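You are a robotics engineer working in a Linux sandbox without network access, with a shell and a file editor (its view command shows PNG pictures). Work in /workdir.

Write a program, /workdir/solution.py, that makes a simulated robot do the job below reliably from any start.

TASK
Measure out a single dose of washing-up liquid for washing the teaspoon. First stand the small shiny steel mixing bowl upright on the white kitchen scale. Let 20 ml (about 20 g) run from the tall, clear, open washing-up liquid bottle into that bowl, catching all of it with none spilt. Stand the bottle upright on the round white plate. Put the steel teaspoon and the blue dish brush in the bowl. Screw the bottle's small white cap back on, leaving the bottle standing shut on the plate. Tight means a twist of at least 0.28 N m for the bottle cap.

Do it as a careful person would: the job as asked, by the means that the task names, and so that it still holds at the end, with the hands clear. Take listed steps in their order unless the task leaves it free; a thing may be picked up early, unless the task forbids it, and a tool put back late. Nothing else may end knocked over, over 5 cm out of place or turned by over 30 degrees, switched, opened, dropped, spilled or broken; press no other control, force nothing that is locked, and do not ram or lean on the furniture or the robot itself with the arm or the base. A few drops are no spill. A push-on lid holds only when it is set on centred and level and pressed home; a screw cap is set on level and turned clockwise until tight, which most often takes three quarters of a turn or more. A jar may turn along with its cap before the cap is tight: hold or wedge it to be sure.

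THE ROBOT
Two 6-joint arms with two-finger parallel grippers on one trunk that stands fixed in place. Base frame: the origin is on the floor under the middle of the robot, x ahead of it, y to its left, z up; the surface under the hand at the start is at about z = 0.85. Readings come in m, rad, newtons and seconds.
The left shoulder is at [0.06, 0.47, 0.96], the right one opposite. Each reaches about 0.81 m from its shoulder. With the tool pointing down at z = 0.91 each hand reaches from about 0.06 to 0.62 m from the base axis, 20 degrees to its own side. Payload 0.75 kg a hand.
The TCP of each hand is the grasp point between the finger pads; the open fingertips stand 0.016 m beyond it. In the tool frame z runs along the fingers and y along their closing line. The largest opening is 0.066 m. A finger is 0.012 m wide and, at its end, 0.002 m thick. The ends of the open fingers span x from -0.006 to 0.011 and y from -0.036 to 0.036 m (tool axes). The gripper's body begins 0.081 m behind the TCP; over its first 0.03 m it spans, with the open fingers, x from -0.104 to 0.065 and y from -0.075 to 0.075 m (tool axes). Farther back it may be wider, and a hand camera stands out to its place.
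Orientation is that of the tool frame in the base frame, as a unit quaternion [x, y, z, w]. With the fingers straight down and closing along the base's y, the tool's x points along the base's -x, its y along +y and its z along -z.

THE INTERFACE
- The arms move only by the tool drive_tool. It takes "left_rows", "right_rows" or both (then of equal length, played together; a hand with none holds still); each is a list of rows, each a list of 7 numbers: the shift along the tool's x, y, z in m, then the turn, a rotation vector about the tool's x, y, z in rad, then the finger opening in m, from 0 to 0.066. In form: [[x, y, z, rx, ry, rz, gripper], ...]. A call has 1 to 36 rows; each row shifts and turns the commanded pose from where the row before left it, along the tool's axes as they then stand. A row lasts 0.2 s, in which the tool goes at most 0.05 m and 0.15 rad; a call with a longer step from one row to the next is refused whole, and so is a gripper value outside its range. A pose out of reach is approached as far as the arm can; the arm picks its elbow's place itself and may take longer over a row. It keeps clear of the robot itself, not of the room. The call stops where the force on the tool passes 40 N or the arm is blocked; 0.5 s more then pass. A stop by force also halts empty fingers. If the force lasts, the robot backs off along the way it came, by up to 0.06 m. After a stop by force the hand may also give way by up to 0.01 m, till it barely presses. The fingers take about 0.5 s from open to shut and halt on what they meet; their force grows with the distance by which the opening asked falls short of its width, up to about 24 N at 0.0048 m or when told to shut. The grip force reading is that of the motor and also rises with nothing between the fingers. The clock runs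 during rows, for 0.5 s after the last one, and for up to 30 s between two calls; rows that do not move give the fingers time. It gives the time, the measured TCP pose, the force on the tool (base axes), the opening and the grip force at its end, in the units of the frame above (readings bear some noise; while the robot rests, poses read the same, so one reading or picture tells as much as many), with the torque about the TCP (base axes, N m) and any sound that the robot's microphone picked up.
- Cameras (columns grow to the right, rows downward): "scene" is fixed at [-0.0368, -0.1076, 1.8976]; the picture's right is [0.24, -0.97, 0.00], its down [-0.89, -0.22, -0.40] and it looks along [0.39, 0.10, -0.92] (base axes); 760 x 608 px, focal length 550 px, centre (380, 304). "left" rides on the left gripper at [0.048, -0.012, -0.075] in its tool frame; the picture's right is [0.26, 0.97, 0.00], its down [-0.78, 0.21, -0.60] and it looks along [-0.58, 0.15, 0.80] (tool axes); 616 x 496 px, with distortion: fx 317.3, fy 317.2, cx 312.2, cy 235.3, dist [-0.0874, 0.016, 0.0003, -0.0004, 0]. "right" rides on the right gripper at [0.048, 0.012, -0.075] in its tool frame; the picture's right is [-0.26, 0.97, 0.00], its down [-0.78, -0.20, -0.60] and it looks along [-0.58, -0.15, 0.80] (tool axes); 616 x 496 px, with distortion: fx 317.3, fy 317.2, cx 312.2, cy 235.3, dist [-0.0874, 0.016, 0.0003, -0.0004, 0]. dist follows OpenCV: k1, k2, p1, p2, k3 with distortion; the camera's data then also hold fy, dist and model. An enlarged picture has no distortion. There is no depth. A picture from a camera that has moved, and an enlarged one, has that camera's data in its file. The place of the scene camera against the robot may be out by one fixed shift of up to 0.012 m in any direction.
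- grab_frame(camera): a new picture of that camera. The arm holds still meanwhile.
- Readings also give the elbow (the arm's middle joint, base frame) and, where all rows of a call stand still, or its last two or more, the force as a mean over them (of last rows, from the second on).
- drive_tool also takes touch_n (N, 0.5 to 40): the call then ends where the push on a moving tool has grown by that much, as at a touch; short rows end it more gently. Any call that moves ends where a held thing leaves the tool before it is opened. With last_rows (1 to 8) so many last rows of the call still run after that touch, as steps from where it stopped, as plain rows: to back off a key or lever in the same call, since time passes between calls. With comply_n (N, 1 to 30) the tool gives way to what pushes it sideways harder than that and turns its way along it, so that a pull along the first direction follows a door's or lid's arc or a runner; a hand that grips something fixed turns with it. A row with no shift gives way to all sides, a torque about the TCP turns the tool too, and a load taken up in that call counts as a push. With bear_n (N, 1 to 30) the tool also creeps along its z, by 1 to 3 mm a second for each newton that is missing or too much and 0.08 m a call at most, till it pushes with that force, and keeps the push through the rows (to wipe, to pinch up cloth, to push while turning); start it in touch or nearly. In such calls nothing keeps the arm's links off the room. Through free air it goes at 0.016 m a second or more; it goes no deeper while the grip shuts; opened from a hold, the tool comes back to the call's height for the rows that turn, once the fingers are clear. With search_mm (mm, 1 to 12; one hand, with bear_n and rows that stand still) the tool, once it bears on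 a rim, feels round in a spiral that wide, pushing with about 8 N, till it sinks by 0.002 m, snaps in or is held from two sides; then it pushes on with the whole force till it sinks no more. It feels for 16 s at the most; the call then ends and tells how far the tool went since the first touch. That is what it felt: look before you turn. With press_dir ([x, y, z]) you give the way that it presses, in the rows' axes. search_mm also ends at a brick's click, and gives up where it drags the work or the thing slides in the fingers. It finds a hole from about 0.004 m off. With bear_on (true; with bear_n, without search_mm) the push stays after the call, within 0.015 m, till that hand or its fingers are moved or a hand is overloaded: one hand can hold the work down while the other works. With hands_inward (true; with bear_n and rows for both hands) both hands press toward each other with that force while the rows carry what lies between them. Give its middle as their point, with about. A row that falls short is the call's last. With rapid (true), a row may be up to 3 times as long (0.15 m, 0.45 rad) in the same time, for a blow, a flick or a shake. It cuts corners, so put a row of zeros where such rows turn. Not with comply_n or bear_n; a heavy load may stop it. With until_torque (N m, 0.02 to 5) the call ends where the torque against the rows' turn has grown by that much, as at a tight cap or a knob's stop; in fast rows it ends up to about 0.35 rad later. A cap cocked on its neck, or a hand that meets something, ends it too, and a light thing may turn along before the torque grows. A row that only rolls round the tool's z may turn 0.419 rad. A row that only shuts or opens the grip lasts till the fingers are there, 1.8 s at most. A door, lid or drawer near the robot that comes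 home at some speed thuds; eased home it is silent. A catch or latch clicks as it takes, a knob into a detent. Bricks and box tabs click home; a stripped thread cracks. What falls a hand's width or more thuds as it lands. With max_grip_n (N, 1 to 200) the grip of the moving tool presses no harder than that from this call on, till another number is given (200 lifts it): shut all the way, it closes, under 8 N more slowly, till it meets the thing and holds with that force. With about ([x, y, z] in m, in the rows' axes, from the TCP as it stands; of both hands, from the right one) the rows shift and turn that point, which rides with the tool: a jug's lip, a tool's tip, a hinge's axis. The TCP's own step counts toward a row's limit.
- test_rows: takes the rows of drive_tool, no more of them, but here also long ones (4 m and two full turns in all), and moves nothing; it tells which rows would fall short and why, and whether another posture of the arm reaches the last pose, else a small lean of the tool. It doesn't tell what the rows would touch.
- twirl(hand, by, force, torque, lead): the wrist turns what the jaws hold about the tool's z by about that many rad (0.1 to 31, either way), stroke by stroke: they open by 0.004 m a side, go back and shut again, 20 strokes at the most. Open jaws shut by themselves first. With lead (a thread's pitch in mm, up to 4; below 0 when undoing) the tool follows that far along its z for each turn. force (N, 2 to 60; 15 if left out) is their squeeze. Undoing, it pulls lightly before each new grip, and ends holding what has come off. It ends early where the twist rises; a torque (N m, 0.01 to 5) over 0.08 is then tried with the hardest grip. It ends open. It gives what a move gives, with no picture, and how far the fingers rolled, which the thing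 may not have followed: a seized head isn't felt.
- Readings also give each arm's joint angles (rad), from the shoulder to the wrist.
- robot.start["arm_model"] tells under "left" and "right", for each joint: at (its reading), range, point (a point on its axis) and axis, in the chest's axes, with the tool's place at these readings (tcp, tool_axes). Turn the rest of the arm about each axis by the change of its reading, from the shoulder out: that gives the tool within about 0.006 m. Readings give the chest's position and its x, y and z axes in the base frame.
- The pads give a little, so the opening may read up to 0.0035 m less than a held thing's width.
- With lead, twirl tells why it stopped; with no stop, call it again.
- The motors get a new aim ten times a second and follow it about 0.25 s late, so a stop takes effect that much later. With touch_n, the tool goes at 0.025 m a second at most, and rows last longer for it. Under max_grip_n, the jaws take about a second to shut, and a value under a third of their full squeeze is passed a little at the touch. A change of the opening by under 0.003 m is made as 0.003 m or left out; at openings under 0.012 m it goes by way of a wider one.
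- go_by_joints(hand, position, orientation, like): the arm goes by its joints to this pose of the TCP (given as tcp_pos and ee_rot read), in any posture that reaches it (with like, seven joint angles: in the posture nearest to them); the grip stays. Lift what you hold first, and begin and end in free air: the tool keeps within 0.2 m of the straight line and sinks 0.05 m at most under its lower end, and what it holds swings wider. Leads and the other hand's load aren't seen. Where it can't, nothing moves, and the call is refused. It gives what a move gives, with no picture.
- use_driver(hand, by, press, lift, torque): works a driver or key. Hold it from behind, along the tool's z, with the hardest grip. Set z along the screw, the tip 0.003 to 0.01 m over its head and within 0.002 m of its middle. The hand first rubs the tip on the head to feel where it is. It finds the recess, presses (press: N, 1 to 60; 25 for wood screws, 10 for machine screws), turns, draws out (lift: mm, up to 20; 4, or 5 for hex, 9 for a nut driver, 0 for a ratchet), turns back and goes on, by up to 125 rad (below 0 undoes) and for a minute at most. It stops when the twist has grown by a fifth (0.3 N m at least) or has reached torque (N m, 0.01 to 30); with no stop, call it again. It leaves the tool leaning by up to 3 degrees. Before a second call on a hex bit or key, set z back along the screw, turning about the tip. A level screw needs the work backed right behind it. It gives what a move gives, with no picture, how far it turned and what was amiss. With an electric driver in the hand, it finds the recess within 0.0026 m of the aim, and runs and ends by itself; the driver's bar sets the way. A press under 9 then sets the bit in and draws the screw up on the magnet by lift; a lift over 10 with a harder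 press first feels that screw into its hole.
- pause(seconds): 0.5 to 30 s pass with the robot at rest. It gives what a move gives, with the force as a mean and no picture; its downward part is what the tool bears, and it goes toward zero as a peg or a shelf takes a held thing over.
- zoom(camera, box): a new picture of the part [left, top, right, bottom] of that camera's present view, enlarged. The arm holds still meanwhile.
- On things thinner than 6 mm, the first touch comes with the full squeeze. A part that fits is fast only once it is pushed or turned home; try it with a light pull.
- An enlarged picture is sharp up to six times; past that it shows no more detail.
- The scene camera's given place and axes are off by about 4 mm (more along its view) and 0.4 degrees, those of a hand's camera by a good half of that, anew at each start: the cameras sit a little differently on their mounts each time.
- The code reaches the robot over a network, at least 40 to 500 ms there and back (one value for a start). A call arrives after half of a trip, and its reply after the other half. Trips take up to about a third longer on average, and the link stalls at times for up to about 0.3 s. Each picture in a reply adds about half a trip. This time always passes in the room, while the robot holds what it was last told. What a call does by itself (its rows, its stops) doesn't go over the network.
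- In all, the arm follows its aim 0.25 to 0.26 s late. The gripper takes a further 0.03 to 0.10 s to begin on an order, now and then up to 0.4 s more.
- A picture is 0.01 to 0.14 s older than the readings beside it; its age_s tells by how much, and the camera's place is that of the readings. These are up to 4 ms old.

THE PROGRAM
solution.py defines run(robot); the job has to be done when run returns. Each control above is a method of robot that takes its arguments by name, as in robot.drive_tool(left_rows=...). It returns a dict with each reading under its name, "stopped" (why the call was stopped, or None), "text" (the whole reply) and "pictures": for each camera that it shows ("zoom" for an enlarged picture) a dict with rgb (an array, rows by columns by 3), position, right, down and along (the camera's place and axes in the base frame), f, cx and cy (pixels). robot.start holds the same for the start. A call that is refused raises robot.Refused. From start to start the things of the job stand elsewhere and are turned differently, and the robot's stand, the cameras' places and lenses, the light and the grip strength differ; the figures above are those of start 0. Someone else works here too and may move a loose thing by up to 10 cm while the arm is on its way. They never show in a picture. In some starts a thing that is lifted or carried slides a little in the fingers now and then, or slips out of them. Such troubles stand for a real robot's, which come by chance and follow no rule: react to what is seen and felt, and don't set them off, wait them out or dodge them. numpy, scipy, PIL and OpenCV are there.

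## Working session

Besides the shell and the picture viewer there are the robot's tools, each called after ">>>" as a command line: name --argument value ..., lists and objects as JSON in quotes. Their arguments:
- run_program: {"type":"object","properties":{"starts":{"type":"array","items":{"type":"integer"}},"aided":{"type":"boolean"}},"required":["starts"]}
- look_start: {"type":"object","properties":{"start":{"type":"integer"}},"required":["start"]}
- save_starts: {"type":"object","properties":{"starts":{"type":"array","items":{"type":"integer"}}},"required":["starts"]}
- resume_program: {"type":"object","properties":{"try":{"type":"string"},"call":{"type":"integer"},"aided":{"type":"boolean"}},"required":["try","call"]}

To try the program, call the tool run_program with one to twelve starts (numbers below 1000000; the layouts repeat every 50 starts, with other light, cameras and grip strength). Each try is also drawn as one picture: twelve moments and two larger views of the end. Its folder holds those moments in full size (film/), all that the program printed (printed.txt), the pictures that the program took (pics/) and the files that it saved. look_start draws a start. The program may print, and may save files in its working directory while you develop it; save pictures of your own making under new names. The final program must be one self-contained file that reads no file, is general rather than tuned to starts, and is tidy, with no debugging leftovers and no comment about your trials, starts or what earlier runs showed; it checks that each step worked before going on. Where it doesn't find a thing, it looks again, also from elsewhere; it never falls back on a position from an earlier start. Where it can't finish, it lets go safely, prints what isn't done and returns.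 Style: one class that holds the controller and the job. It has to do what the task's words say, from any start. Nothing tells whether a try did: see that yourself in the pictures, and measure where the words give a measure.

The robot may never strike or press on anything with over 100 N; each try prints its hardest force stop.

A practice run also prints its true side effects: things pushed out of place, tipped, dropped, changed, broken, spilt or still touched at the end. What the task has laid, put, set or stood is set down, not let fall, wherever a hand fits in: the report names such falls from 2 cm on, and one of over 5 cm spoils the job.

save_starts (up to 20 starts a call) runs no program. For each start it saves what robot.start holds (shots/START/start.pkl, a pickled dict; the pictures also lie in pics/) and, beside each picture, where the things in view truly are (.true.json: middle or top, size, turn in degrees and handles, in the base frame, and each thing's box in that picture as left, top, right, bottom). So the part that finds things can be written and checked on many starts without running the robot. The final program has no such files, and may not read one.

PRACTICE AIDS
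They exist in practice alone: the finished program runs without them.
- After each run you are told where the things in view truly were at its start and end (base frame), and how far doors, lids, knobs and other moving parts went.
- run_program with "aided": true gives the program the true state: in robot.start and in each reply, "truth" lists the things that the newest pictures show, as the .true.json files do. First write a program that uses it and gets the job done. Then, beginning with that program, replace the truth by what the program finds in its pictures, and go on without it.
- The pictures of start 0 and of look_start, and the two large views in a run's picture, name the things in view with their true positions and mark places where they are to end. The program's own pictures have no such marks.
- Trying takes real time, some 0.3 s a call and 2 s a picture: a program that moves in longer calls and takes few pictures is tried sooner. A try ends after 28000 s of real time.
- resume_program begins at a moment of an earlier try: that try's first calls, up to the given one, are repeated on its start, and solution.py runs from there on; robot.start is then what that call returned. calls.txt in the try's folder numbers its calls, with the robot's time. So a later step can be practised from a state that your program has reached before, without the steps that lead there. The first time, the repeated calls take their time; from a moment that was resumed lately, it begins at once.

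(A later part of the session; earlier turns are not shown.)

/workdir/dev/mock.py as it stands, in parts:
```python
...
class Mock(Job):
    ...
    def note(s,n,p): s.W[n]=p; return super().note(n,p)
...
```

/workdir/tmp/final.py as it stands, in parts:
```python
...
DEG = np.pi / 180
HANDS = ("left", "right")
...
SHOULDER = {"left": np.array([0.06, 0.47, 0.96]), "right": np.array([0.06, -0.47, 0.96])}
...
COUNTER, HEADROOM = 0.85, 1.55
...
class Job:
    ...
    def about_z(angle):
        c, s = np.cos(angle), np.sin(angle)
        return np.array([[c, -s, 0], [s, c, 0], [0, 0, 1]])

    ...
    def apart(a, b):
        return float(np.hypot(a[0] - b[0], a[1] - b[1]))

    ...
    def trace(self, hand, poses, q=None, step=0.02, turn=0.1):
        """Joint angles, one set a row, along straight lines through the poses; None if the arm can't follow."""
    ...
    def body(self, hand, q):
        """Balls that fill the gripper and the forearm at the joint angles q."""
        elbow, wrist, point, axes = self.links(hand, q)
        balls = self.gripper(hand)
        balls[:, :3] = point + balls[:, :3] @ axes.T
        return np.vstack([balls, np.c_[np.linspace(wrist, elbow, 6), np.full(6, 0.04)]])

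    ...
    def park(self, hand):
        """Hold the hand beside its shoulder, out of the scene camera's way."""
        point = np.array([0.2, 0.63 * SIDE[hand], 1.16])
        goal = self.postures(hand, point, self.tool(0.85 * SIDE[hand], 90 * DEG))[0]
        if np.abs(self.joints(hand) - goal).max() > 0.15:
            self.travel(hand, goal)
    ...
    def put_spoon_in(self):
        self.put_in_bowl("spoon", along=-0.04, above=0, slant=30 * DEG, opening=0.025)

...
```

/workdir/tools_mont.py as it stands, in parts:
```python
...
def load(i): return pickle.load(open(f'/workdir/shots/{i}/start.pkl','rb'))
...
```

```bash
cd /workdir && awk '/STEP put_spoon_in/{f=1} /STEP put_brush_in/{f=0} f' runs/026_start111/log.txt | grep -v -E '^\s+(File|~|\^|try|raise|self|return)|^$' | cut -c1-230 | head -70
```

```text
[229 427.3 r1322] ==== STEP put_spoon_in
[230 427.3 r1323] LOCATE spoon scene fit 0.64 OK [ 0.4304 -0.0356  0.85    1.0087] moved 0.0 off [ 6.4 -0.6] 0.8 v230_scene.pkl 1.9s
[230 427.3 r1323]   choose cost 1.88 best 0.00 378 q [ 0.87  0.86  0.76  0.45  1.17 -1.31] room 0.018 0.0s
[231 436.6 r1331]   drive 31 l p [ 0.4144 -0.0636  0.9286] err [5.5 3.1 1.9] [ 0.7 -0.9  0.3] q [ 0.86  0.86  0.74  0.43  1.18 -1.3 ] F [-11.5, 14.3, 0.2] T [0.44, 0.2, -0.14] gap 0.0660 0
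[233 438.0 r1334] LOCATE spoon left fit 0.55 OK [ 0.4284 -0.036   0.85    1.0087] moved 2.0 off [ 4.4 -1. ] 0.8 v233_left.pkl 0.1s
[234 440.6 r1336]   drive 5 l p [ 0.4093 -0.0664  0.8895] err [2.5 0.7 3.9] [-0.3 -0.8  0.2] q [ 0.87  0.87  0.86  0.47  1.06 -1.37] F [4.2, -4.1, 5.6] T [0.37, 0.23, -0.17] gap 0.0254 0
[235 441.7 r1337]   drive 1 l p [ 0.4068 -0.0649  0.8817] err [-0.   2.2 -2. ] [0.5 0.2 0.2] q [ 0.87  0.88  0.87  0.47  1.06 -1.37] F [-15.1, 17.8, -0.3] T [-0.19, -0.35, 0.21] gap 0.0254 0
[236 442.7 r1338]   drive 1 l p [ 0.4051 -0.0654  0.8771] err [-2.1  0.1 -1.3] [ 0.4  0.2 -0.2] q [ 0.87  0.89  0.86  0.47  1.07 -1.37] F [-15.8, 20.0, 0.5] T [0.11, 0.2, -0.13] gap 0.0254 0
[237 443.8 r1339]   drive 1 l p [ 0.4051 -0.0656  0.8742] err [-2.   0.1 -1.5] [ 0.8  0.3 -0.1] q [ 0.87  0.89  0.86  0.47  1.06 -1.37] F [-14.1, 17.4, 1.3] T [0.29, 0.37, -0.16] gap 0.0254 0
[238 444.9 r1340]   drive 1 l p [ 0.4061 -0.0674  0.8752] err [-1.  -1.5  2.1] [ 0.   0.  -0.1] q [ 0.87  0.89  0.86  0.48  1.05 -1.37] F [4.4, -5.0, 6.0] T [0.34, 0.23, -0.19] gap 0.0254 0
[239 446.0 r1341]   drive 1 l p [ 0.4061 -0.0674  0.8715] err [-1.  -1.3  1.1] [ 0.2  0.1 -0.1] q [ 0.87  0.9   0.86  0.48  1.05 -1.38] F [-5.0, 6.9, 5.2] T [0.33, 0.21, -0.2] gap 0.0254 0
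[240 447.1 r1342]   drive 1 l p [ 0.4063 -0.0679  0.8711] err [-0.7 -1.5  3.4] [ 0.1  0.1 -0. ] q [ 0.87  0.9   0.86  0.48  1.05 -1.38] F [-1.6, 1.7, 6.8] T [0.43, 0.27, -0.21] gap 0.0257 0
[241 448.2 r1343]   drive 1 l p [ 0.4068 -0.0681  0.871 ] err [-0.2 -1.5  6. ] [-0.   0.3  0.1] q [ 0.87  0.9   0.87  0.49  1.04 -1.38] F [10.9, -10.0, 13.7] T [0.64, 0.5, -0.24] gap 0.0262 2
[242 449.6 r1346]   fingers 0 l p [ 0.4078 -0.0691  0.8699]  q [ 0.87  0.9   0.88  0.49  1.03 -1.39] F [9.0, -8.4, 8.9] T [0.36, 0.25, -0.21] gap 0.0067 30
[243 451.7 r1348]    call drive_tool {} stopped: stopped in row 4 (left hand): the held thing left the tool; the commanded pose is now the measured o | 
[243 451.7 r1348]   drive 6 l p [ 0.4056 -0.0677  0.9004] err [ -1.2   0.4 -30.6] [ 0.5 -0.3  0.2] q [ 0.87  0.87  0.82  0.46  1.11 -1.33] F [-12.1, 15.4, -3.6] T [-0.36, -0.16, 0.18] gap 0.0000 22
[243 451.7 r1348] MISHAP put_spoon_in Traceback (most recent call last):
RuntimeError: the left arm was stopped in row 4 (left hand): the held thing left the tool; the commanded pose is now the measured one
[244 453.0 r1349]   fingers 0 l p [ 0.4056 -0.0678  0.9006]  q [ 0.87  0.87  0.82  0.46  1.11 -1.33] F [-7.9, 9.4, -2.6] T [-0.33, -0.19, 0.14] gap 0.0000 23
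[245 454.9 r1352]   fingers 0.03 l p [ 0.4056 -0.0675  0.9007]  q [ 0.88  0.87  0.82  0.45  1.11 -1.33] F [-11.8, 14.4, -4.5] T [-0.37, -0.21, 0.16] gap 0.0300 0
[247 458.5 r1356]   drive 8 l p [ 0.4059 -0.0269  0.9666] err [-6.8 -3.2 -6.6] [ 0.3  1.  -0.5] q [ 0.82  0.7   0.91  0.46  1.22 -1.34] F [8.8, -9.8, -5.0] T [-0.35, -0.19, 0.2] gap 0.0300 0
[248 465.1 r1362]   drive 28 l p [0.2033 0.6279 1.1587] err [ 3.3 -2.1 -1.3] [-0.4 -0.2 -0.8] q [-0.84 -0.42  1.65  0.01  1.92 -0.  ] F [8.1, 7.0, 8.4] T [0.26, -0.38, -0.04] gap 0.0660 0
[248 465.1 r1362] ==== STEP put_spoon_in
[249 465.1 r1364] LOCATE bowl scene fit 0.84 OK [ 0.6334  0.085   0.868  -0.004 ] moved 0.5 off [ 4.4 -2. ]  v249_scene.pkl 1.6s
[249 465.1 r1364]   choose cost 0.00 best 0.00 4 q [ 0.75  0.18  1.46 -0.01  1.33  0.08] room 0.123 0.0s
[250 472.0 r1371]   drive 27 l p [0.3869 0.1727 1.0227] err [-2.4  2.8 -5.3] [ 0.8  1.  -0.2] q [ 0.74  0.18  1.47 -0.01  1.34  0.08] F [-11.9, 11.6, -4.1] T [0.25, 0.37, -0.01] gap 0.0660 0
[255 477.4 r1378] WEIGH 193 q6 0.63
[256 484.3 r1384]   drive 27 l p [0.2037 0.6277 1.1585] err [ 3.7 -2.3 -1.5] [-0.4 -0.3 -0.4] q [-0.84 -0.42  1.65  0.01  1.91  0.  ] F [6.8, 6.2, 6.0] T [0.3, -0.32, -0.07] gap 0.0660 0
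[257 484.3 r1385] LOCATE spoon scene fit 0.58 OK [ 0.4316 -0.0335  0.85    1.1117] moved 4.8 off [6.6 0.5] -1.3 v257_scene.pkl 1.4s
[257 484.3 r1385]   choose cost 1.88 best 0.00 378 q [ 0.88  0.83  0.82  0.42  1.1  -1.21] room 0.018 0.0s
[258 492.4 r1391]   drive 31 l p [ 0.4125 -0.0648  0.9232] err [-0.9  1.8 -3.4] [ 0.3  0.1 -0.3] q [ 0.87  0.83  0.83  0.42  1.1  -1.22] F [-17.7, 20.5, -1.1] T [0.32, 0.27, -0.18] gap 0.0660 0
[260 493.7 r1394] LOCATE spoon left fit 0.41 ok [ 0.4308 -0.0355  0.85    1.0838] moved 2.2 off [ 5.8 -1.5] -2.9 v260_left.pkl 0.3s
[261 496.4 r1395]   drive 5 l p [ 0.4109 -0.0686  0.8857] err [-0.8 -0.5  0. ] [-0.2 -0.   0.1] q [ 0.88  0.87  0.89  0.46  1.02 -1.29] F [4.8, -4.1, 5.9] T [0.36, 0.2, -0.19] gap 0.0252 0
[262 497.5 r1396]   drive 1 l p [ 0.4105 -0.0684  0.8829] err [-1.1 -0.3 -0.8] [ 0.   0.  -0.1] q [ 0.88  0.87  0.89  0.46  1.02 -1.3 ] F [-12.6, 15.6, 0.9] T [-0.32, -0.21, 0.16] gap 0.0252 0
[263 498.6 r1397]   drive 1 l p [ 0.4105 -0.0674  0.8781] err [-0.4  1.1 -1.1] [ 0.3  0.3 -0. ] q [ 0.88  0.88  0.89  0.46  1.02 -1.3 ] F [-7.6, 8.5, 3.8] T [0.27, 0.32, -0.2] gap 0.0252 0
[264 499.7 r1398]   drive 1 l p [ 0.4113 -0.068   0.8773] err [0.3 0.4 0.9] [ 0.2 -0.1 -0. ] q [ 0.88  0.88  0.89  0.46  1.01 -1.3 ] F [4.4, -5.0, 6.6] T [0.4, 0.21, -0.16] gap 0.0252 0
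[265 500.8 r1399]   drive 1 l p [ 0.4115 -0.0677  0.8753] err [0.3 0.7 1.8] [ 0.2  0.  -0.1] q [ 0.88  0.88  0.89  0.46  1.   -1.31] F [3.6, -4.5, 5.4] T [0.39, 0.2, -0.18] gap 0.0252 0
[266 501.9 r1400]   drive 1 l p [ 0.4116 -0.0676  0.8724] err [0.4 0.7 1.7] [ 0.  -0.2 -0.2] q [ 0.88  0.88  0.9   0.46  0.99 -1.31] F [2.9, -4.5, 5.4] T [0.37, 0.2, -0.19] gap 0.0252 0
[267 502.9 r1400]   drive 1 l p [ 0.4119 -0.0679  0.8709] err [0.6 0.4 2.9] [ 0.1  0.  -0. ] q [ 0.87  0.89  0.9   0.46  0.99 -1.31] F [3.9, -5.3, 7.6] T [0.48, 0.31, -0.23] gap 0.0254 0
[268 504.0 r1401]   drive 1 l p [ 0.4121 -0.068   0.871 ] err [0.7 0.3 5.7] [-0.1  0.1 -0. ] q [ 0.87  0.89  0.9   0.47  0.99 -1.31] F [2.7, -2.1, 10.6] T [0.49, 0.43, -0.21] gap 0.0257 1
[269 505.5 r1403]   fingers 0 l p [ 0.4128 -0.0681  0.8696]  q [ 0.87  0.89  0.9   0.47  0.98 -1.32] F [-3.0, 4.7, 7.9] T [0.37, 0.2, -0.16] gap 0.0014 30
[270 507.6 r1404]   drive 6 l p [ 0.4112 -0.0666  0.928 ] err [-1.   1.4 -3. ] [0.3 0.4 0.2] q [ 0.87  0.84  0.79  0.43  1.14 -1.23] F [-1.1, 0.4, -8.6] T [-0.33, -0.17, 0.19] gap 0.0012 30
[270 507.6 r1405]   choose cost 3.04 best 2.59 4652 q [ 0.53  0.7   0.99  0.66  0.45 -0.68] room 0.006 0.4s
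[271 513.7 r1410]   drive 12 l p [0.6455 0.071  1.0294] err [0.3 2.5 0.1] [-0.2  0.   0.2] q [ 0.52  0.69  1.    0.67  0.45 -0.69] F [3.2, -0.4, 6.1] T [0.08, 0.34, -0.33] gap 0.0012 30
[272 513.7 r1412] LOCATE bowl scene fit 0.75 OK [ 0.6334  0.085   0.868  -0.004 ] moved 0.0 off [ 4.4 -2. ]  v272_scene.pkl 1.4s
[273 517.2 r1415]   drive 9 l p [0.6677 0.0499 0.9611] err [-2.4 -1.9 -3.2] [ 0.2  0.4 -0.5] q [ 0.53  0.89  0.85  0.73  0.42 -0.76] F [-20.5, 11.6, 3.2] T [0.21, 0.29, -0.3] gap 0.0012 30
[274 518.3 r1416]   drive 1 l p [0.6702 0.0504 0.963 ] err [-0.1 -0.6 -0.8] [0.2 0.3 0.3] q [ 0.53  0.9   0.83  0.7   0.42 -0.73] F [-23.7, 11.6, 1.0] T [-0.03, 0.26, -0.19] gap 0.0012 30
[275 519.8 r1418]   drive 3 l p [0.6724 0.0519 0.9535] err [2.3 0.2 4.2] [-0.1 -0.4  0.2] q [ 0.53  0.91  0.85  0.77  0.38 -0.81] F [4.4, -1.7, 5.2] T [0.18, 0.31, -0.34] gap 0.0012 30
[276 521.7 r1423]   fingers 0.0172 l p [0.6724 0.0521 0.9528]  q [ 0.53  0.91  0.85  0.77  0.38 -0.8 ] F [1.5, 0.4, 1.0] T [0.07, 0.19, -0.23] gap 0.0173 0
[277 524.2 r1428]   drive 8 l p [0.6467 0.0687 1.0321] err [1.5 0.3 2.8] [-0.4 -0.2  0. ] q [ 0.52  0.7   0.98  0.67  0.45 -0.69] F [23.5, -14.2, -1.9] T [-0.24, -0.31, 0.24] gap 0.0173 0
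[277 524.2 r1428]   choose cost 0.00 best 0.00 4 q [ 0.75  0.18  1.46 -0.01  1.33  0.08] room 0.123 0.0s
[278 526.9 r1431]   drive 9 l p [0.3932 0.1656 1.0305] err [ 3.8 -4.3  2.5] [-0.9 -0.3 -0.2] q [ 0.74  0.19  1.44 -0.01  1.32  0.08] F [13.1, -11.7, 3.7] T [-0.32, -0.28, -0.04] gap 0.0660 0
[283 532.3 r1440] WEIGH 217 q6 0.63
[284 539.2 r1446]   drive 27 l p [0.2006 0.6274 1.1599] err [ 0.6 -2.6 -0.1] [-0.  -0.2 -0.3] q [-0.84 -0.43  1.66  0.    1.92  0.  ] F [7.7, 7.7, 8.4] T [0.31, -0.32, 0.01] gap 0.0660 0
[284 539.2 r1446] SAVED put_spoon_in at call 284
```

```bash
cd /workdir; cat dev/rv.py; cat dev/mock.py | head -120; ls dev tmp | head -150 | tr '\n' ' '; cat dev/x8.py
```

```text
"""views saved by the Dev hooks"""
from dev.vis import *
import re
def state(f):
    D=P(f)
    if 'j' not in _JJ: _JJ['j']=job(0)
    s=_JJ['j']; s.errors=D['errors']; s.found=dict(D['found']); s.obstacles=dict(D['obstacles']); s.reading=dict(s.reading,**D['reading']); s.held=dict(D['held']); s.load=dict(D['load']); s.grip=dict(D['grip']); s.D=D
    return s,D['view']
_JJ={}
def nums(t): return np.array([float(x) for x in t.split()])
def mouths(pat):
    for d in sorted(glob.glob('/workdir/runs/'+pat)):
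        log=open(d+'/log.txt').read()
        caps=re.findall(r'HELDCAP \[([^\]]*)\] planned \[([^\]]*)\].* (v\d+_right.pkl)',log)
        for m,c in zip(re.finditer(r'MOUTH rough \[([^\]]*)\] standing \[([^\]]*)\] found \[([^\]]*)\].* v(\d+)_right',log),caps):
            n=int(m.group(4))
            yield dict(d=d,name=os.path.basename(d),rough=nums(m.group(1)),standing=nums(m.group(2)),found=nums(m.group(3)),files=[d+'/v%03d_right.pkl'%k for k in(n-4,n)],cap=nums(c[0]),planned=nums(c[1]),capfile=d+'/'+c[2])
"""kinematic mock: checks that the planning works on the saved layouts"""
from dev.off import *
import traceback
NAMES={'scale':'kitchen scale pan','plate':'side plate','bowl':'steel mixing bowl','bottle':'washing-up liquid bottle','cap':'bottle cap','spoon':'teaspoon','brush':'dish brush'}
WIDTH={'bowl':0.0104,'bottle':0.04,'cap':0.032,'spoon':0.005,'brush':0.016,'neck':0.012}
class Mock(Job):
    def __init__(s,i,shake=0):
        super().__init__(NoRobot(load(i))); s.W={}; s.rep=[]; s.nrows=0; s.w=173; s.target=None; s.elbow={}; s.dead=False; s.stepname=''
        T={t['name']:t for t in truth(i)}
        for n,m in NAMES.items():
            if m in T: t=T[m]; s.W[n]=np.r_[(t.get('centre') or t['top'])[:2],COUNTER,0 if n in('scale','plate','bowl','cap') else t['yaw']*DEG]
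        s.W['cap']=s.W['scale']+[0,-0.3,0,0]
        if shake:
            g=np.random.default_rng(i+100*shake); n=['bowl','bottle','cap','spoon','brush','plate'][g.integers(6)]
            for _ in range(200):
                p=s.W[n]+np.r_[g.uniform(.04,.1)*s.heading(g.uniform(0,6.3)),0]; b=np.array(BALLS[n]); c=s.spot(p,b[:,:3])
                ok=p[0]>s.W['scale'][0]+FRONT_EDGE+(.05 if n in('bowl','plate') else .02) and (c[:,0]+b[:,3]).max()<s.W['scale'][0]+.09
                for m in s.W:
                    if m!=n: o=np.array(BALLS[m]); d=s.spot(s.W[m],o[:,:3]); ok&=(np.linalg.norm(c[:,None,:2]-d[:,:2],axis=2)-b[:,3:]-o[:,3]).min()>0.01 and s.apart(p,s.W[m])>.05
                if ok: s.W[n]=p; s.rep.append('moved:'+n); break
    def ask(s,c,**k): return {'stopped':None}
    def fall_in_step(s,h): pass
    def roll(s,h,a,**k): s.drive(h,[s.joints(h)+[0,0,0,0,0,a]])
    def drive(s,h,path,free=True,caution=1,after=None):
        q=path[-1]; s.nrows+=len(path)+4; s.reading[h+'_joint angles']=np.insert(q,2,0); s.reading[h+'_tcp_pos']=s.forward(h,q)[0]
        s.reading['right_ft_torque']=[0,0,0.08+np.clip(s.joints('right')[5]-1.4,0,.37)]
        e=min(p[2] for p in path); k=s.stepname
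        s.elbow[k]=min(s.elbow.get(k,9),e)
    def settle(s,*a,**k): pass
    def fingers(s,h,o):
        s.grip[h]=o=min(o,OPEN); s.reading[h+'_finger_gap']=o
    def grasp(s,h,n): s.grip[h]=0; s.reading[h+'_finger_gap']=WIDTH[n]
    def lower(s,h,p,R,*a,**k): s.move(h,(p-(CAP_DEPTH*UP if k else 0),R)); return True
    def approach(s,h,n,*a,**k): s.target=n; return super().approach(h,n,*a,**k)
    def grab(s,c): return None
    def enlarge(s,*a): return None
    def draw_map(s): pass
    def calibrate(s,h): pass
    def note(s,n,p): s.W[n]=p; return super().note(n,p)
    def search(s,n,v): return 1,s.W[n]
    def locate(s,n,v,near): return 1,s.W[n]
    def weigh(s,v,last=None): s.w+=5; return s.w
    def find_mouth(s,m,axes): return m
    def find_held_cap(s): return s.held['right'][1]
    def turn_bottle(s): s.rep.append('TURN'); super().turn_bottle()
    def slide_plate(s,t): s.rep.append('SLIDE%.0f'%(100*s.apart(t,s.found['plate']))); super().slide_plate(t)
    def drag_plate(s,t): s.rep.append('DRAG%.0f'%(100*s.apart(t,s.found['plate']))); super().drag_plate(t)
    def travel(s,h,g,*a):
        t=time.time(); n=s.nrows; super().travel(h,g,*a)
        if time.time()-t>1.5 or s.nrows-n>90: s.rep.append('(route %s %.0fs %d rows)'%(traceback.extract_stack()[-2].name,time.time()-t,s.nrows-n))
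    def choose(s,h,options,touch=(),*a,**k):
        options=list(options); t=time.time(); q,poses=super().choose(h,options,touch,*a,**k); path=s.trace(h,poses,q); room=s.clearance(h,path,touch)
        c=next(c for c,p in options if p is poses)-min(c for c,p in options); who=traceback.extract_stack()[-2].name; who=s.target if who=='approach' else who
        if who=='bowl' and 'left' in s.held:
            z=s.body(h,path[-1])[:len(s.load[h]),2]-.868; s.rep.append('%s+%.0fmm z%.0f r%.0f'%(s.held[h][0],c/60*1e3,1e3*z.mean(),room*1e3))
        elif room<0.0055 or c>0.9 or time.time()-t>4: s.rep.append('%s(c%.1f r%.0f %.0fs)'%(who,c,room*1e3,time.time()-t))
        return q,poses
    def attempt(s,step):
        s.stepname=step.__name__
        if s.dead or (ONLY and s.stepname not in ONLY+['survey']):
            s.weight=200; return
        try: step()
        except Exception as e:
            s.dead=True; s.rep.append('FAIL in %s: %r @%s'%(step.__name__,e,'>'.join(f.name for f in traceback.extract_tb(e.__traceback__)[1:] if f.name not in('choose','<lambda>'))))
ONLY=os.environ.get('ONLY','').split()
def one(a):
    i,shake=a; s=Mock(i,shake); t=time.time(); s.do()
    return '%2d %3.0fs rows %4d '%(i,time.time()-t,s.nrows)+' '.join(s.rep)+' | '+' '.join('%s %.2f'%(k[:9],e) for k,e in s.elbow.items() if e<0.75)
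if __name__=='__main__':
    from multiprocessing import Pool
    shake=int(os.environ.get('SHAKE',0)); L=list(map(int,sys.argv[1:])) or range(40)
    with Pool(2) as p:
        for r in p.imap(one,[(i,shake) for i in L]): print(r,flush=True)
dev: base.py cal.py cases.py e1.py e2.py e3.py e4.py e5.py e6.py hooks.py mock.py off.py recal.py reg.py rv.py vis.py why.py x1.py x2.py x3.py x4.py x5.py x6.py x7.py x8.py  tmp: 1.txt a.png a.py a1.py a2.py a3.py a4.py a5.py bottle.png cal_021_start0.pkl cal_021_start1.pkl cal_021_start13.pkl cal_021_start18.pkl cal_021_start19.pkl cal_021_start25.pkl cal_021_start28.pkl cal_021_start32.pkl cal_021_start67.pkl cal_021_start8.pkl cal_022_start10.pkl cal_022_start11.pkl cal_022_start16.pkl cal_022_start24.pkl cal_022_start25.pkl cal_022_start3.pkl cal_022_start34.pkl cal_022_start36.pkl cal_022_start68.pkl cal_022_start7.pkl cal_022_start78.pkl cal_022_start8.pkl cal_023_start12.pkl cal_023_start14.pkl cal_023_start15.pkl cal_023_start2.pkl cal_023_start20.pkl cal_023_start21.pkl cal_023_start24.pkl cal_023_start36.pkl cal_023_start4.pkl cal_023_start5.pkl cal_023_start9.pkl cap.png cap.txt core.py core_mod.py dbg.py e1.py e10.py e11.py e12.py e2.py e3.py e4.py e5.py e5b.py e6.py e7.py e8.py e9.py ed.py endcrop.py final.py lint.py m.png m0.png m1.png m2.png mock_a.txt mock_b.txt off.pkl opt.py opt2.py s1.py s2.py s3.py s4.py s5.py sp.py sp2.py sp3.py sp4.py sp5.py src_021 src_022 src_023 src_024 src_025 src_before_rewrite src_neg src_pre_neg srch.py sum.sh t1.py t10.py t11.py t12.py t2.py t3.py t4.py t5.py t6.py t7.py t8.py t9.py v1.py v2.py v3.py v4.py w1.py w2.py w3.py w4.py w5.py w6.py w7.pkl w7.py w8.pkl w8.py w9.py x1.pkl x1.py def run(robot):
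    Dev(robot).do()
```

```bash
cd /workdir && cat dev/hooks.py | head -150; grep -h "let fall" -r runs/*/printed.txt | head
```

```text
import pickle, time, os, json, traceback
np.set_printoptions(precision=4, suppress=True, linewidth=220)
NAMES={'scale':'kitchen scale pan','plate':'side plate','bowl':'steel mixing bowl','bottle':'washing-up liquid bottle','cap':'bottle cap','spoon':'teaspoon','brush':'dish brush'}
class Dev(Job):
    def __init__(s, robot, state=None):
        s.lf=open('log.txt','w'); s.nv=0; s.truth={}; s.now={}; s.t0=time.time(); s.ncall=0; s.notes=[]; s.skip=0; s.nstep=0
        if state:
            s.robot=robot; s.reading=dict(robot.start); s.__dict__.update(pickle.load(open('/workdir/runs/'+state+'.pkl','rb'))); s.skip=s.nstep; s.nstep=0; s.notes=[]
        else: super().__init__(robot); s.note_truth(robot.start)
    def log(s,*a):
        print('[%d %.1f r%.0f]'%(s.ncall,s.reading['time_s'],time.time()-s.t0),*a,file=s.lf); s.lf.flush()
    def note_truth(s,o):
        t=o.get('truth') or []
        if isinstance(t,dict): t=t.get('things',[])
        s.now={a['name']:a for a in t}; s.truth.update(s.now)
    def ask(s,control,**k):
        try: o=super().ask(control,**k)
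        except s.robot.Refused as e: s.ncall+=1; s.log('REFUSED',control,str(e)[:300]); raise
        s.ncall+=1
        if control in('grab_frame','zoom'): s.note_truth(o)
        extra={a:b for a,b in k.items() if not a.endswith('rows') and a not in('position','orientation','like','box','camera')}
        if o.get('stopped'): s.notes.append('stop@%d'%s.ncall)
        if o.get('stopped') or (extra and control not in('go_by_joints','pause')): s.log('   call',control,extra,'stopped:',str(o.get('stopped'))[:100],'|',' ; '.join(l for l in o['text'].split('\n') if not l.startswith(('left','right','time_s','chest','truth','stopped')))[:300])
        for l in o['text'].split('\n'):
            if 'sound' in l.lower() or 'heard' in l.lower() or 'microphone' in l.lower(): s.log('SOUND',l[:200])
        return o
    def view(s,camera,picture):
        v=super().view(camera,picture); s.nv+=1; v['n']=s.nv; v['file']='v%03d_%s.pkl'%(s.ncall,camera); s.lastfile=v['file']
        if picture is (s.robot.start.get('pictures') or {}).get(camera): return v
        pickle.dump(dict(view=v,errors=s.errors.copy(),truth=s.now,all=dict(s.truth),found=dict(s.found),obstacles=dict(s.obstacles),held=dict(s.held),load=dict(s.load),grip=dict(s.grip),reading={k:a for k,a in s.reading.items() if k not in('pictures','arm_model','text','truth')}),open(v['file'],'wb'))
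        return v
    def state(s,h,aim=None):
        p,R=s.pose(h); L=s.reading
        e='' if aim is None else 'err %s %s'%(((p-aim[0])*1e3).round(1),(s.turn_vector(R@aim[1].T)/DEG).round(1))
        return '%s p %s %s q %s F %s T %s gap %.4f %.0f'%(h[0],p,e,s.joints(h).round(2),L[h+'_wrist_force'],L[h+'_ft_torque'],L[h+'_finger_gap'],L[h+'_grasp_force'])
    def drive(s,h,path,*a,**k):
        r=super().drive(h,path,*a,**k); s.log('  drive',len(path),s.state(h,s.forward(h,path[-1]))); return r
    def choose(s,h,options,*a,**k):
        t=time.time(); options=list(options)
        try: q,poses=super().choose(h,options,*a,**k)
        except RuntimeError: s.log('  choose NONE of',len(options),'%.1fs'%(time.time()-t)); raise
        s.log('  choose cost %.2f best %.2f'%(next(c for c,p in options if p is poses),min(c for c,p in options)),len(options),'q',q.round(2),'room %.3f'%s.clearance(h,s.trace(h,poses,q) or [q],a[0] if a else ()),'%.1fs'%(time.time()-t)); return q,poses
    def fingers(s,h,o):
        super().fingers(h,o); s.log('  fingers',round(o,4),s.state(h))
    def learn_from(s,v):
        t=time.time(); r=super().learn_from(v); e=s.errors; k=6+12*HANDS.index(v['camera'])
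        s.log('learn',v['camera'],r,[(len(a[1]),round(float(np.abs(s.mark_misses(a,e)).mean()),2)) for a in s.sightings[-4:]] if r else '','scene',(e[:3]/DEG).round(2),(e[3:6]*1e3).round(1),'zeros',(e[k:k+6]/DEG).round(2),'mount',(e[k+6:k+9]/DEG).round(2),(e[k+9:k+12]*1e3).round(1),'%.1fs'%(time.time()-t)); return r
    def off(s,name,p):
        t=s.now.get(NAMES[name])
        if not t: return ''
        c=t.get('centre') or t['top']
        return 'off %s %s'%(((p[:2]-c[:2])*1e3).round(1),'%.1f'%(s.wrap(p[3]-t['yaw']*DEG,PERIODS[name])/DEG) if len(p)>3 and name in('bottle','spoon','brush') else '')
    def locate(s,name,view,near,*a):
        t=time.time(); f,p=super().locate(name,view,near,*a)
        s.log('LOCATE',name,view['camera'],'fit %.2f'%f,'OK' if f>CERTAIN[name] else 'ok' if f+EXPECTED>CERTAIN[name] else 'LOW',p,'moved %.1f'%(s.apart(p,near)*1e3),s.off(name,p),s.lastfile,'%.1fs'%(time.time()-t)); return f,p
    def search(s,name,camera):
        s.log('SEARCH',name,camera)
        if s.nstep>1: s.notes.append('search:%s/%s'%(name,camera))
        return super().search(name,camera)
    def tell(s,*names):
        s.log('   TRUTH',[(n,[s.truth.get(NAMES[n],{}).get(k) for k in('centre','yaw','tilt')],NAMES[n] in s.now) for n in names])
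    def find_mouth(s,rough,axes):
        m=super().find_mouth(rough,axes); s.log('MOUTH rough',rough,'standing',s.found['bottle'],'found',m,s.off('bottle',m),s.lastfile); s.tell('bottle','cap'); return m
    def find_held_cap(s):
        o=super().find_held_cap(); p,R=s.pose('right'); s.log('HELDCAP',o,'planned',s.held['right'][1],s.off('cap',p+R@o),s.lastfile); return o
    def weigh(s,view,last=None):
        w=super().weigh(view,last); s.log('WEIGH',w,'q6 %.2f'%(s.joints('right')[5]/DEG)); return w
    def roll(s,h,a,**k):
        super().roll(h,a,**k); s.log('ROLL %.2f'%a,'q6 %.2f'%s.joints(h)[5],'Tz %.2f left %.2f'%(s.reading['right_ft_torque'][2],s.reading['left_ft_torque'][2]),'p',s.pose(h)[0],'gap %.4f'%s.gap(h))
        if k: s.notes.append('spiral')
    def regrip_cap(s):
        s.log('REGRIP'); super().regrip_cap()
    def clear(s,h):
        try: super().clear(h)
        except Exception as e: s.log('CLEAR FAILED',h,traceback.format_exc()); s.notes.append('clearfail'); raise
    def attempt(s,step):
        s.nstep+=1
        if s.nstep<=s.skip: return None
        def logged():
            s.log('==== STEP',step.__name__)
            try: return step()
            except Exception as e:
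                s.log('MISHAP',step.__name__,traceback.format_exc()); s.notes.append('%s@%d:%s'%(step.__name__,s.ncall,str(e)[:50])); raise
        r=super().attempt(logged)
        d={k:v for k,v in s.__dict__.items() if k not in('robot','lf','reading','t0')}
        pickle.dump(d,open('state_%s.pkl'%step.__name__,'wb')); s.log('SAVED',step.__name__,'at call',s.ncall)
        return r
    def do(s):
        try: super().do()
        finally: print('g',s.weight,s.empty_weight,' '.join(s.notes)[:400]); s.log('END',s.notes)
```

```bash
cd /workdir && cat dev/off.py | head -30; cat > tmp/fall.py <<'E'
from dev.mock import *
import pickle
from multiprocessing import Pool
def one(a):
    run,x,y,yaw=a
    s=Mock(1); D=pickle.load(open('runs/%s/state_stand_bottle.pkl'%run,'rb'))
    for k in('found','obstacles'): setattr(s,k,dict(D[k]))
    s.W.update(s.found); s.weight=190
    for h in HANDS: s.park(h)
    s.note('spoon',np.array([x,y,COUNTER,yaw*DEG])); s.rep=[]; s.stepname='x'
    log=[]; ch=s.choose
    def choose(h,options,*a,**k):
        options=list(options); q,poses=ch(h,options,*a,**k)
        if s.target=='spoon' and not log:
            p,R=poses[-1]; sp=s.found['spoon']; L=s.about_z(sp[3]).T
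            z=L@R[:,2]; log.append('lean%3.0f cant%3.0f x%3.0f el%.2f'%(np.degrees(np.arcsin(z[0])),np.degrees(np.arcsin(R[2,1])),1e3*(L@(p+.008*R[:,2]-sp[:3]))[0],s.trace(h,poses,q)[-1][2]))
        return q,poses
    s.choose=choose
    try: s.put_spoon_in()
    except RuntimeError as e: log.append('FAIL '+str(e)[:30])
    return '%.2f %.2f %4d r%.3f '%(x,y,yaw,s.apart([x,y],SHOULDER['left']))+' '.join(log+[r for r in s.rep if r.startswith('spoon+')])
if __name__=='__main__':
    A=[('026_start101',x,y,yaw) for x,y in((.39,-.035),(.425,-.035),(.455,-.088),(.42,-.13)) for yaw in range(-180,180,30)]
    with Pool(2) as p:
        for r in p.imap(one,A): print(r,flush=True)
E
./py tmp/fall.py; ./py dev/mock.py 18 11 1 13
```

```text
"""offline helpers: a Job without a robot"""
import sys,glob,pickle,numpy as np,cv2,os,time
sys.path.insert(0,'/workdir')
from tools_mont import load,truth,mont
src=''.join(open(f).read() for f in sorted(glob.glob('/workdir/src/[a-y]_*.py')))
open('/workdir/tmp/core_mod.py','w').write(src); sys.path.insert(0,'/workdir/tmp')
from core_mod import *
np.set_printoptions(precision=4, suppress=True, linewidth=220)
class NoRobot:
    class Refused(Exception): pass
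    def __init__(s,start): s.start=start
def job(i=0): return Job(NoRobot(load(i)))
def P(f): return pickle.load(open(f,'rb'))
def show(im,name='m'): cv2.imwrite('/workdir/tmp/%s.png'%name,np.ascontiguousarray(im[...,::-1] if im.ndim==3 else im))
0.39 -0.04 -180 r0.603 lean-30 cant -5 x-42 el0.99 FAIL the spoon isn't in the bowl
0.39 -0.04 -150 r0.603 lean-10 cant-12 x-42 el0.89 FAIL the spoon isn't in the bowl
0.39 -0.04 -120 r0.603 lean 30 cant  0 x-42 el0.99 FAIL the spoon isn't in the bowl
0.39 -0.04  -90 r0.603 lean 20 cant  0 x-42 el1.27 FAIL the spoon isn't in the bowl
0.39 -0.04  -60 r0.603 lean 20 cant  6 x-42 el1.39 FAIL the spoon isn't in the bowl
0.39 -0.04  -30 r0.603 lean 30 cant  0 x-42 el1.49 FAIL the spoon isn't in the bowl
0.39 -0.04    0 r0.603 lean 30 cant  0 x-42 el1.11 FAIL the spoon isn't in the bowl
0.39 -0.04   30 r0.603 lean 29 cant 10 x-42 el0.84 FAIL the spoon isn't in the bowl
0.39 -0.04   60 r0.603 lean-30 cant  5 x-42 el0.95 FAIL the spoon isn't in the bowl
0.39 -0.04   90 r0.603 lean-30 cant  0 x-42 el1.00 FAIL the spoon isn't in the bowl
0.39 -0.04  120 r0.603 lean-30 cant  0 x-42 el1.08 FAIL the spoon isn't in the bowl
0.39 -0.04  150 r0.603 lean-30 cant  0 x-42 el1.03 FAIL the spoon isn't in the bowl
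0.42 -0.04 -180 r0.623 lean-29 cant-10 x-42 el0.99 FAIL the spoon isn't in the bowl
0.42 -0.04 -150 r0.623 lean-19 cant-17 x-42 el0.94 FAIL the spoon isn't in the bowl
0.42 -0.04 -120 r0.623 lean 10 cant-12 x-42 el0.95 FAIL the spoon isn't in the bowl
0.42 -0.04  -90 r0.623 lean 20 cant  0 x-42 el1.11 FAIL the spoon isn't in the bowl
0.42 -0.04  -60 r0.623 lean 20 cant  6 x-42 el1.26 FAIL the spoon isn't in the bowl
0.42 -0.04  -30 r0.623 lean 30 cant  0 x-42 el1.40 FAIL the spoon isn't in the bowl
0.42 -0.04    0 r0.623 lean 30 cant  0 x-42 el1.01 FAIL the spoon isn't in the bowl
0.42 -0.04   30 r0.623 lean 28 cant 16 x-42 el0.93 FAIL the spoon isn't in the bowl
0.42 -0.04   60 r0.623 lean-29 cant 10 x-42 el0.93 FAIL the spoon isn't in the bowl
0.42 -0.04   90 r0.623 lean-30 cant  5 x-42 el0.92 FAIL the spoon isn't in the bowl
0.42 -0.04  120 r0.623 lean-30 cant  0 x-42 el0.92 FAIL the spoon isn't in the bowl
0.42 -0.04  150 r0.623 lean-30 cant  0 x-42 el0.86 FAIL the spoon isn't in the bowl
0.46 -0.09 -180 r0.684 lean-27 cant-21 x-42 el0.68 FAIL the spoon isn't in the bowl
0.46 -0.09 -150 r0.684 FAIL the left arm has no way to do 
0.46 -0.09 -120 r0.684 lean  9 cant-24 x-42 el0.74 FAIL the spoon isn't in the bowl
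0.46 -0.09  -90 r0.684 lean 30 cant -5 x-42 el0.96 FAIL the spoon isn't in the bowl
0.46 -0.09  -60 r0.684 lean 29 cant-10 x-42 el1.11 FAIL the spoon isn't in the bowl
0.46 -0.09  -30 r0.684 lean 30 cant  0 x-42 el0.98 FAIL the spoon isn't in the bowl
0.46 -0.09    0 r0.684 lean 29 cant 10 x-42 el0.80 FAIL the spoon isn't in the bowl
0.46 -0.09   30 r0.684 FAIL the left arm has no way to do 
0.46 -0.09   60 r0.684 lean-27 cant 21 x-42 el0.67 FAIL the spoon isn't in the bowl
0.46 -0.09   90 r0.684 lean-27 cant 21 x-28 el0.72 FAIL the spoon isn't in the bowl
0.46 -0.09  120 r0.684 FAIL the left arm has no way to do 
0.46 -0.09  150 r0.684 lean-29 cant-10 x-14 el0.64 FAIL the spoon isn't in the bowl
0.42 -0.13 -180 r0.700 FAIL the left arm has no way to do 
0.42 -0.13 -150 r0.700 FAIL the left arm has no way to do 
0.42 -0.13 -120 r0.700 lean 27 cant-21 x-42 el0.90 FAIL the spoon isn't in the bowl
0.42 -0.13  -90 r0.700 lean 30 cant -5 x-42 el0.87 FAIL the spoon isn't in the bowl
0.42 -0.13  -60 r0.700 lean 30 cant  5 x-42 el0.97 FAIL the spoon isn't in the bowl
0.42 -0.13  -30 r0.700 lean 28 cant 16 x-42 el1.06 FAIL the spoon isn't in the bowl
0.42 -0.13    0 r0.700 FAIL the left arm has no way to do 
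0.42 -0.13   30 r0.700 FAIL the left arm has no way to do 
0.42 -0.13   60 r0.700 lean-27 cant 21 x-14 el0.64 FAIL the spoon isn't in the bowl
0.42 -0.13   90 r0.700 FAIL the left arm has no way to do 
0.42 -0.13  120 r0.700 FAIL the left arm has no way to do 
0.42 -0.13  150 r0.700 FAIL the left arm has no way to do 
18   7s rows 1561 DRAG21 cap(c1.0 r18 0s) spoon(c2.7 r3 0s) spoon+12mm z74 r14 brush+4mm z84 r12 SLIDE21 | put_spoon 0.69
11   4s rows 1466 DRAG9 spoon(c1.9 r18 0s) spoon+6mm z44 r9 brush+2mm z82 r21 SLIDE9 | put_spoon 0.74 shut_bott 0.65
 1   5s rows 1489 DRAG19 spoon(c1.7 r19 0s) spoon+13mm z56 r11 brush+6mm z86 r13 SLIDE19 | shut_bott 0.64
13   6s rows 1529 DRAG19 spoon(c0.9 r14 0s) spoon+2mm z57 r8 brush+0mm z81 r18 SLIDE19 | put_spoon 0.62 put_brush 0.63 shut_bott 0.65
```

```bash
cd /workdir && ./py - <<'E'
s=open('tmp/fall.py').read()
s=s.replace("s.weight=190","s.weight=170")
s=s.replace("        return q,poses\n","""        if s.target=='bowl' and h in s.held:
            path=s.trace(h,poses,q); log.append('z%.0f el%.2f'%(1e3*(s.body(h,path[-1])[:len(s.load[h]),2]-.868).mean(),path[-1][2]))
        return q,poses
""")
open('tmp/fall.py','w').write(s)
E
./py tmp/fall.py
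```

```text
0.39 -0.04 -180 r0.603 lean-30 cant -5 x-42 el0.99 z39 el0.61
0.39 -0.04 -150 r0.603 lean-10 cant-12 x-42 el0.89 z60 el0.86
0.39 -0.04 -120 r0.603 lean 30 cant  0 x-42 el0.99 z59 el0.82
0.39 -0.04  -90 r0.603 lean 20 cant  0 x-42 el1.27 z59 el0.89
0.39 -0.04  -60 r0.603 lean 20 cant  6 x-42 el1.39 z65 el0.92
0.39 -0.04  -30 r0.603 lean 30 cant  0 x-42 el1.49 z62 el0.87
0.39 -0.04    0 r0.603 lean 30 cant  0 x-42 el1.11 z62 el0.87
0.39 -0.04   30 r0.603 lean 29 cant 10 x-42 el0.84 z65 el0.91
0.39 -0.04   60 r0.603 lean-30 cant  5 x-42 el0.95 z45 el0.74
0.39 -0.04   90 r0.603 lean-30 cant  0 x-42 el1.00 z42 el0.71
0.39 -0.04  120 r0.603 lean-30 cant  0 x-42 el1.08 z42 el0.71
0.39 -0.04  150 r0.603 lean-30 cant  0 x-42 el1.03 z42 el0.71
0.42 -0.04 -180 r0.623 lean-29 cant-10 x-42 el0.99 z42 el0.69
0.42 -0.04 -150 r0.623 lean-19 cant-17 x-42 el0.94 z54 el0.83
0.42 -0.04 -120 r0.623 lean 10 cant-12 x-42 el0.95 z63 el0.87
0.42 -0.04  -90 r0.623 lean 20 cant  0 x-42 el1.11 z59 el0.89
0.42 -0.04  -60 r0.623 lean 20 cant  6 x-42 el1.26 z65 el0.92
0.42 -0.04  -30 r0.623 lean 30 cant  0 x-42 el1.40 z62 el0.87
0.42 -0.04    0 r0.623 lean 30 cant  0 x-42 el1.01 z62 el0.87
0.42 -0.04   30 r0.623 lean 28 cant 16 x-42 el0.93 z62 el0.94
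0.42 -0.04   60 r0.623 lean-29 cant 10 x-42 el0.93 z51 el0.90
0.42 -0.04   90 r0.623 lean-30 cant  5 x-42 el0.92 z45 el0.74
0.42 -0.04  120 r0.623 lean-30 cant  0 x-42 el0.92 z42 el0.71
0.42 -0.04  150 r0.623 lean-30 cant  0 x-42 el0.86 z42 el0.71
0.46 -0.09 -180 r0.684 lean-27 cant-21 x-42 el0.68 z50 el0.86
0.46 -0.09 -150 r0.684 FAIL the left arm has no way to do 
0.46 -0.09 -120 r0.684 lean  9 cant-24 x-42 el0.74 z57 el0.83
0.46 -0.09  -90 r0.684 lean 30 cant -5 x-42 el0.96 z59 el0.86
0.46 -0.09  -60 r0.684 lean 29 cant-10 x-42 el1.11 z62 el0.89
0.46 -0.09  -30 r0.684 lean 30 cant  0 x-42 el0.98 z62 el0.87
0.46 -0.09    0 r0.684 lean 29 cant 10 x-42 el0.80 z59 el0.90
0.46 -0.09   30 r0.684 FAIL the left arm has no way to do 
0.46 -0.09   60 r0.684 lean-27 cant 21 x-42 el0.67 z50 el0.93
0.46 -0.09   90 r0.684 lean-27 cant 21 x-28 el0.72 z74 el0.88
0.46 -0.09  120 r0.684 FAIL the left arm has no way to do 
0.46 -0.09  150 r0.684 lean-29 cant-10 x-14 el0.64 z85 el0.92
0.42 -0.13 -180 r0.700 FAIL the left arm has no way to do 
0.42 -0.13 -150 r0.700 FAIL the left arm has no way to do 
0.42 -0.13 -120 r0.700 lean 27 cant-21 x-42 el0.90 z63 el0.90
0.42 -0.13  -90 r0.700 lean 30 cant -5 x-42 el0.87 z59 el0.86
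0.42 -0.13  -60 r0.700 lean 30 cant  5 x-42 el0.97 z67 el0.95
0.42 -0.13  -30 r0.700 lean 28 cant 16 x-42 el1.06 z62 el0.94
0.42 -0.13    0 r0.700 FAIL the left arm has no way to do 
0.42 -0.13   30 r0.700 FAIL the left arm has no way to do 
0.42 -0.13   60 r0.700 lean-27 cant 21 x-14 el0.64 z80 el1.01
0.42 -0.13   90 r0.700 FAIL the left arm has no way to do 
0.42 -0.13  120 r0.700 FAIL the left arm has no way to do 
0.42 -0.13  150 r0.700 FAIL the left arm has no way to do 
```

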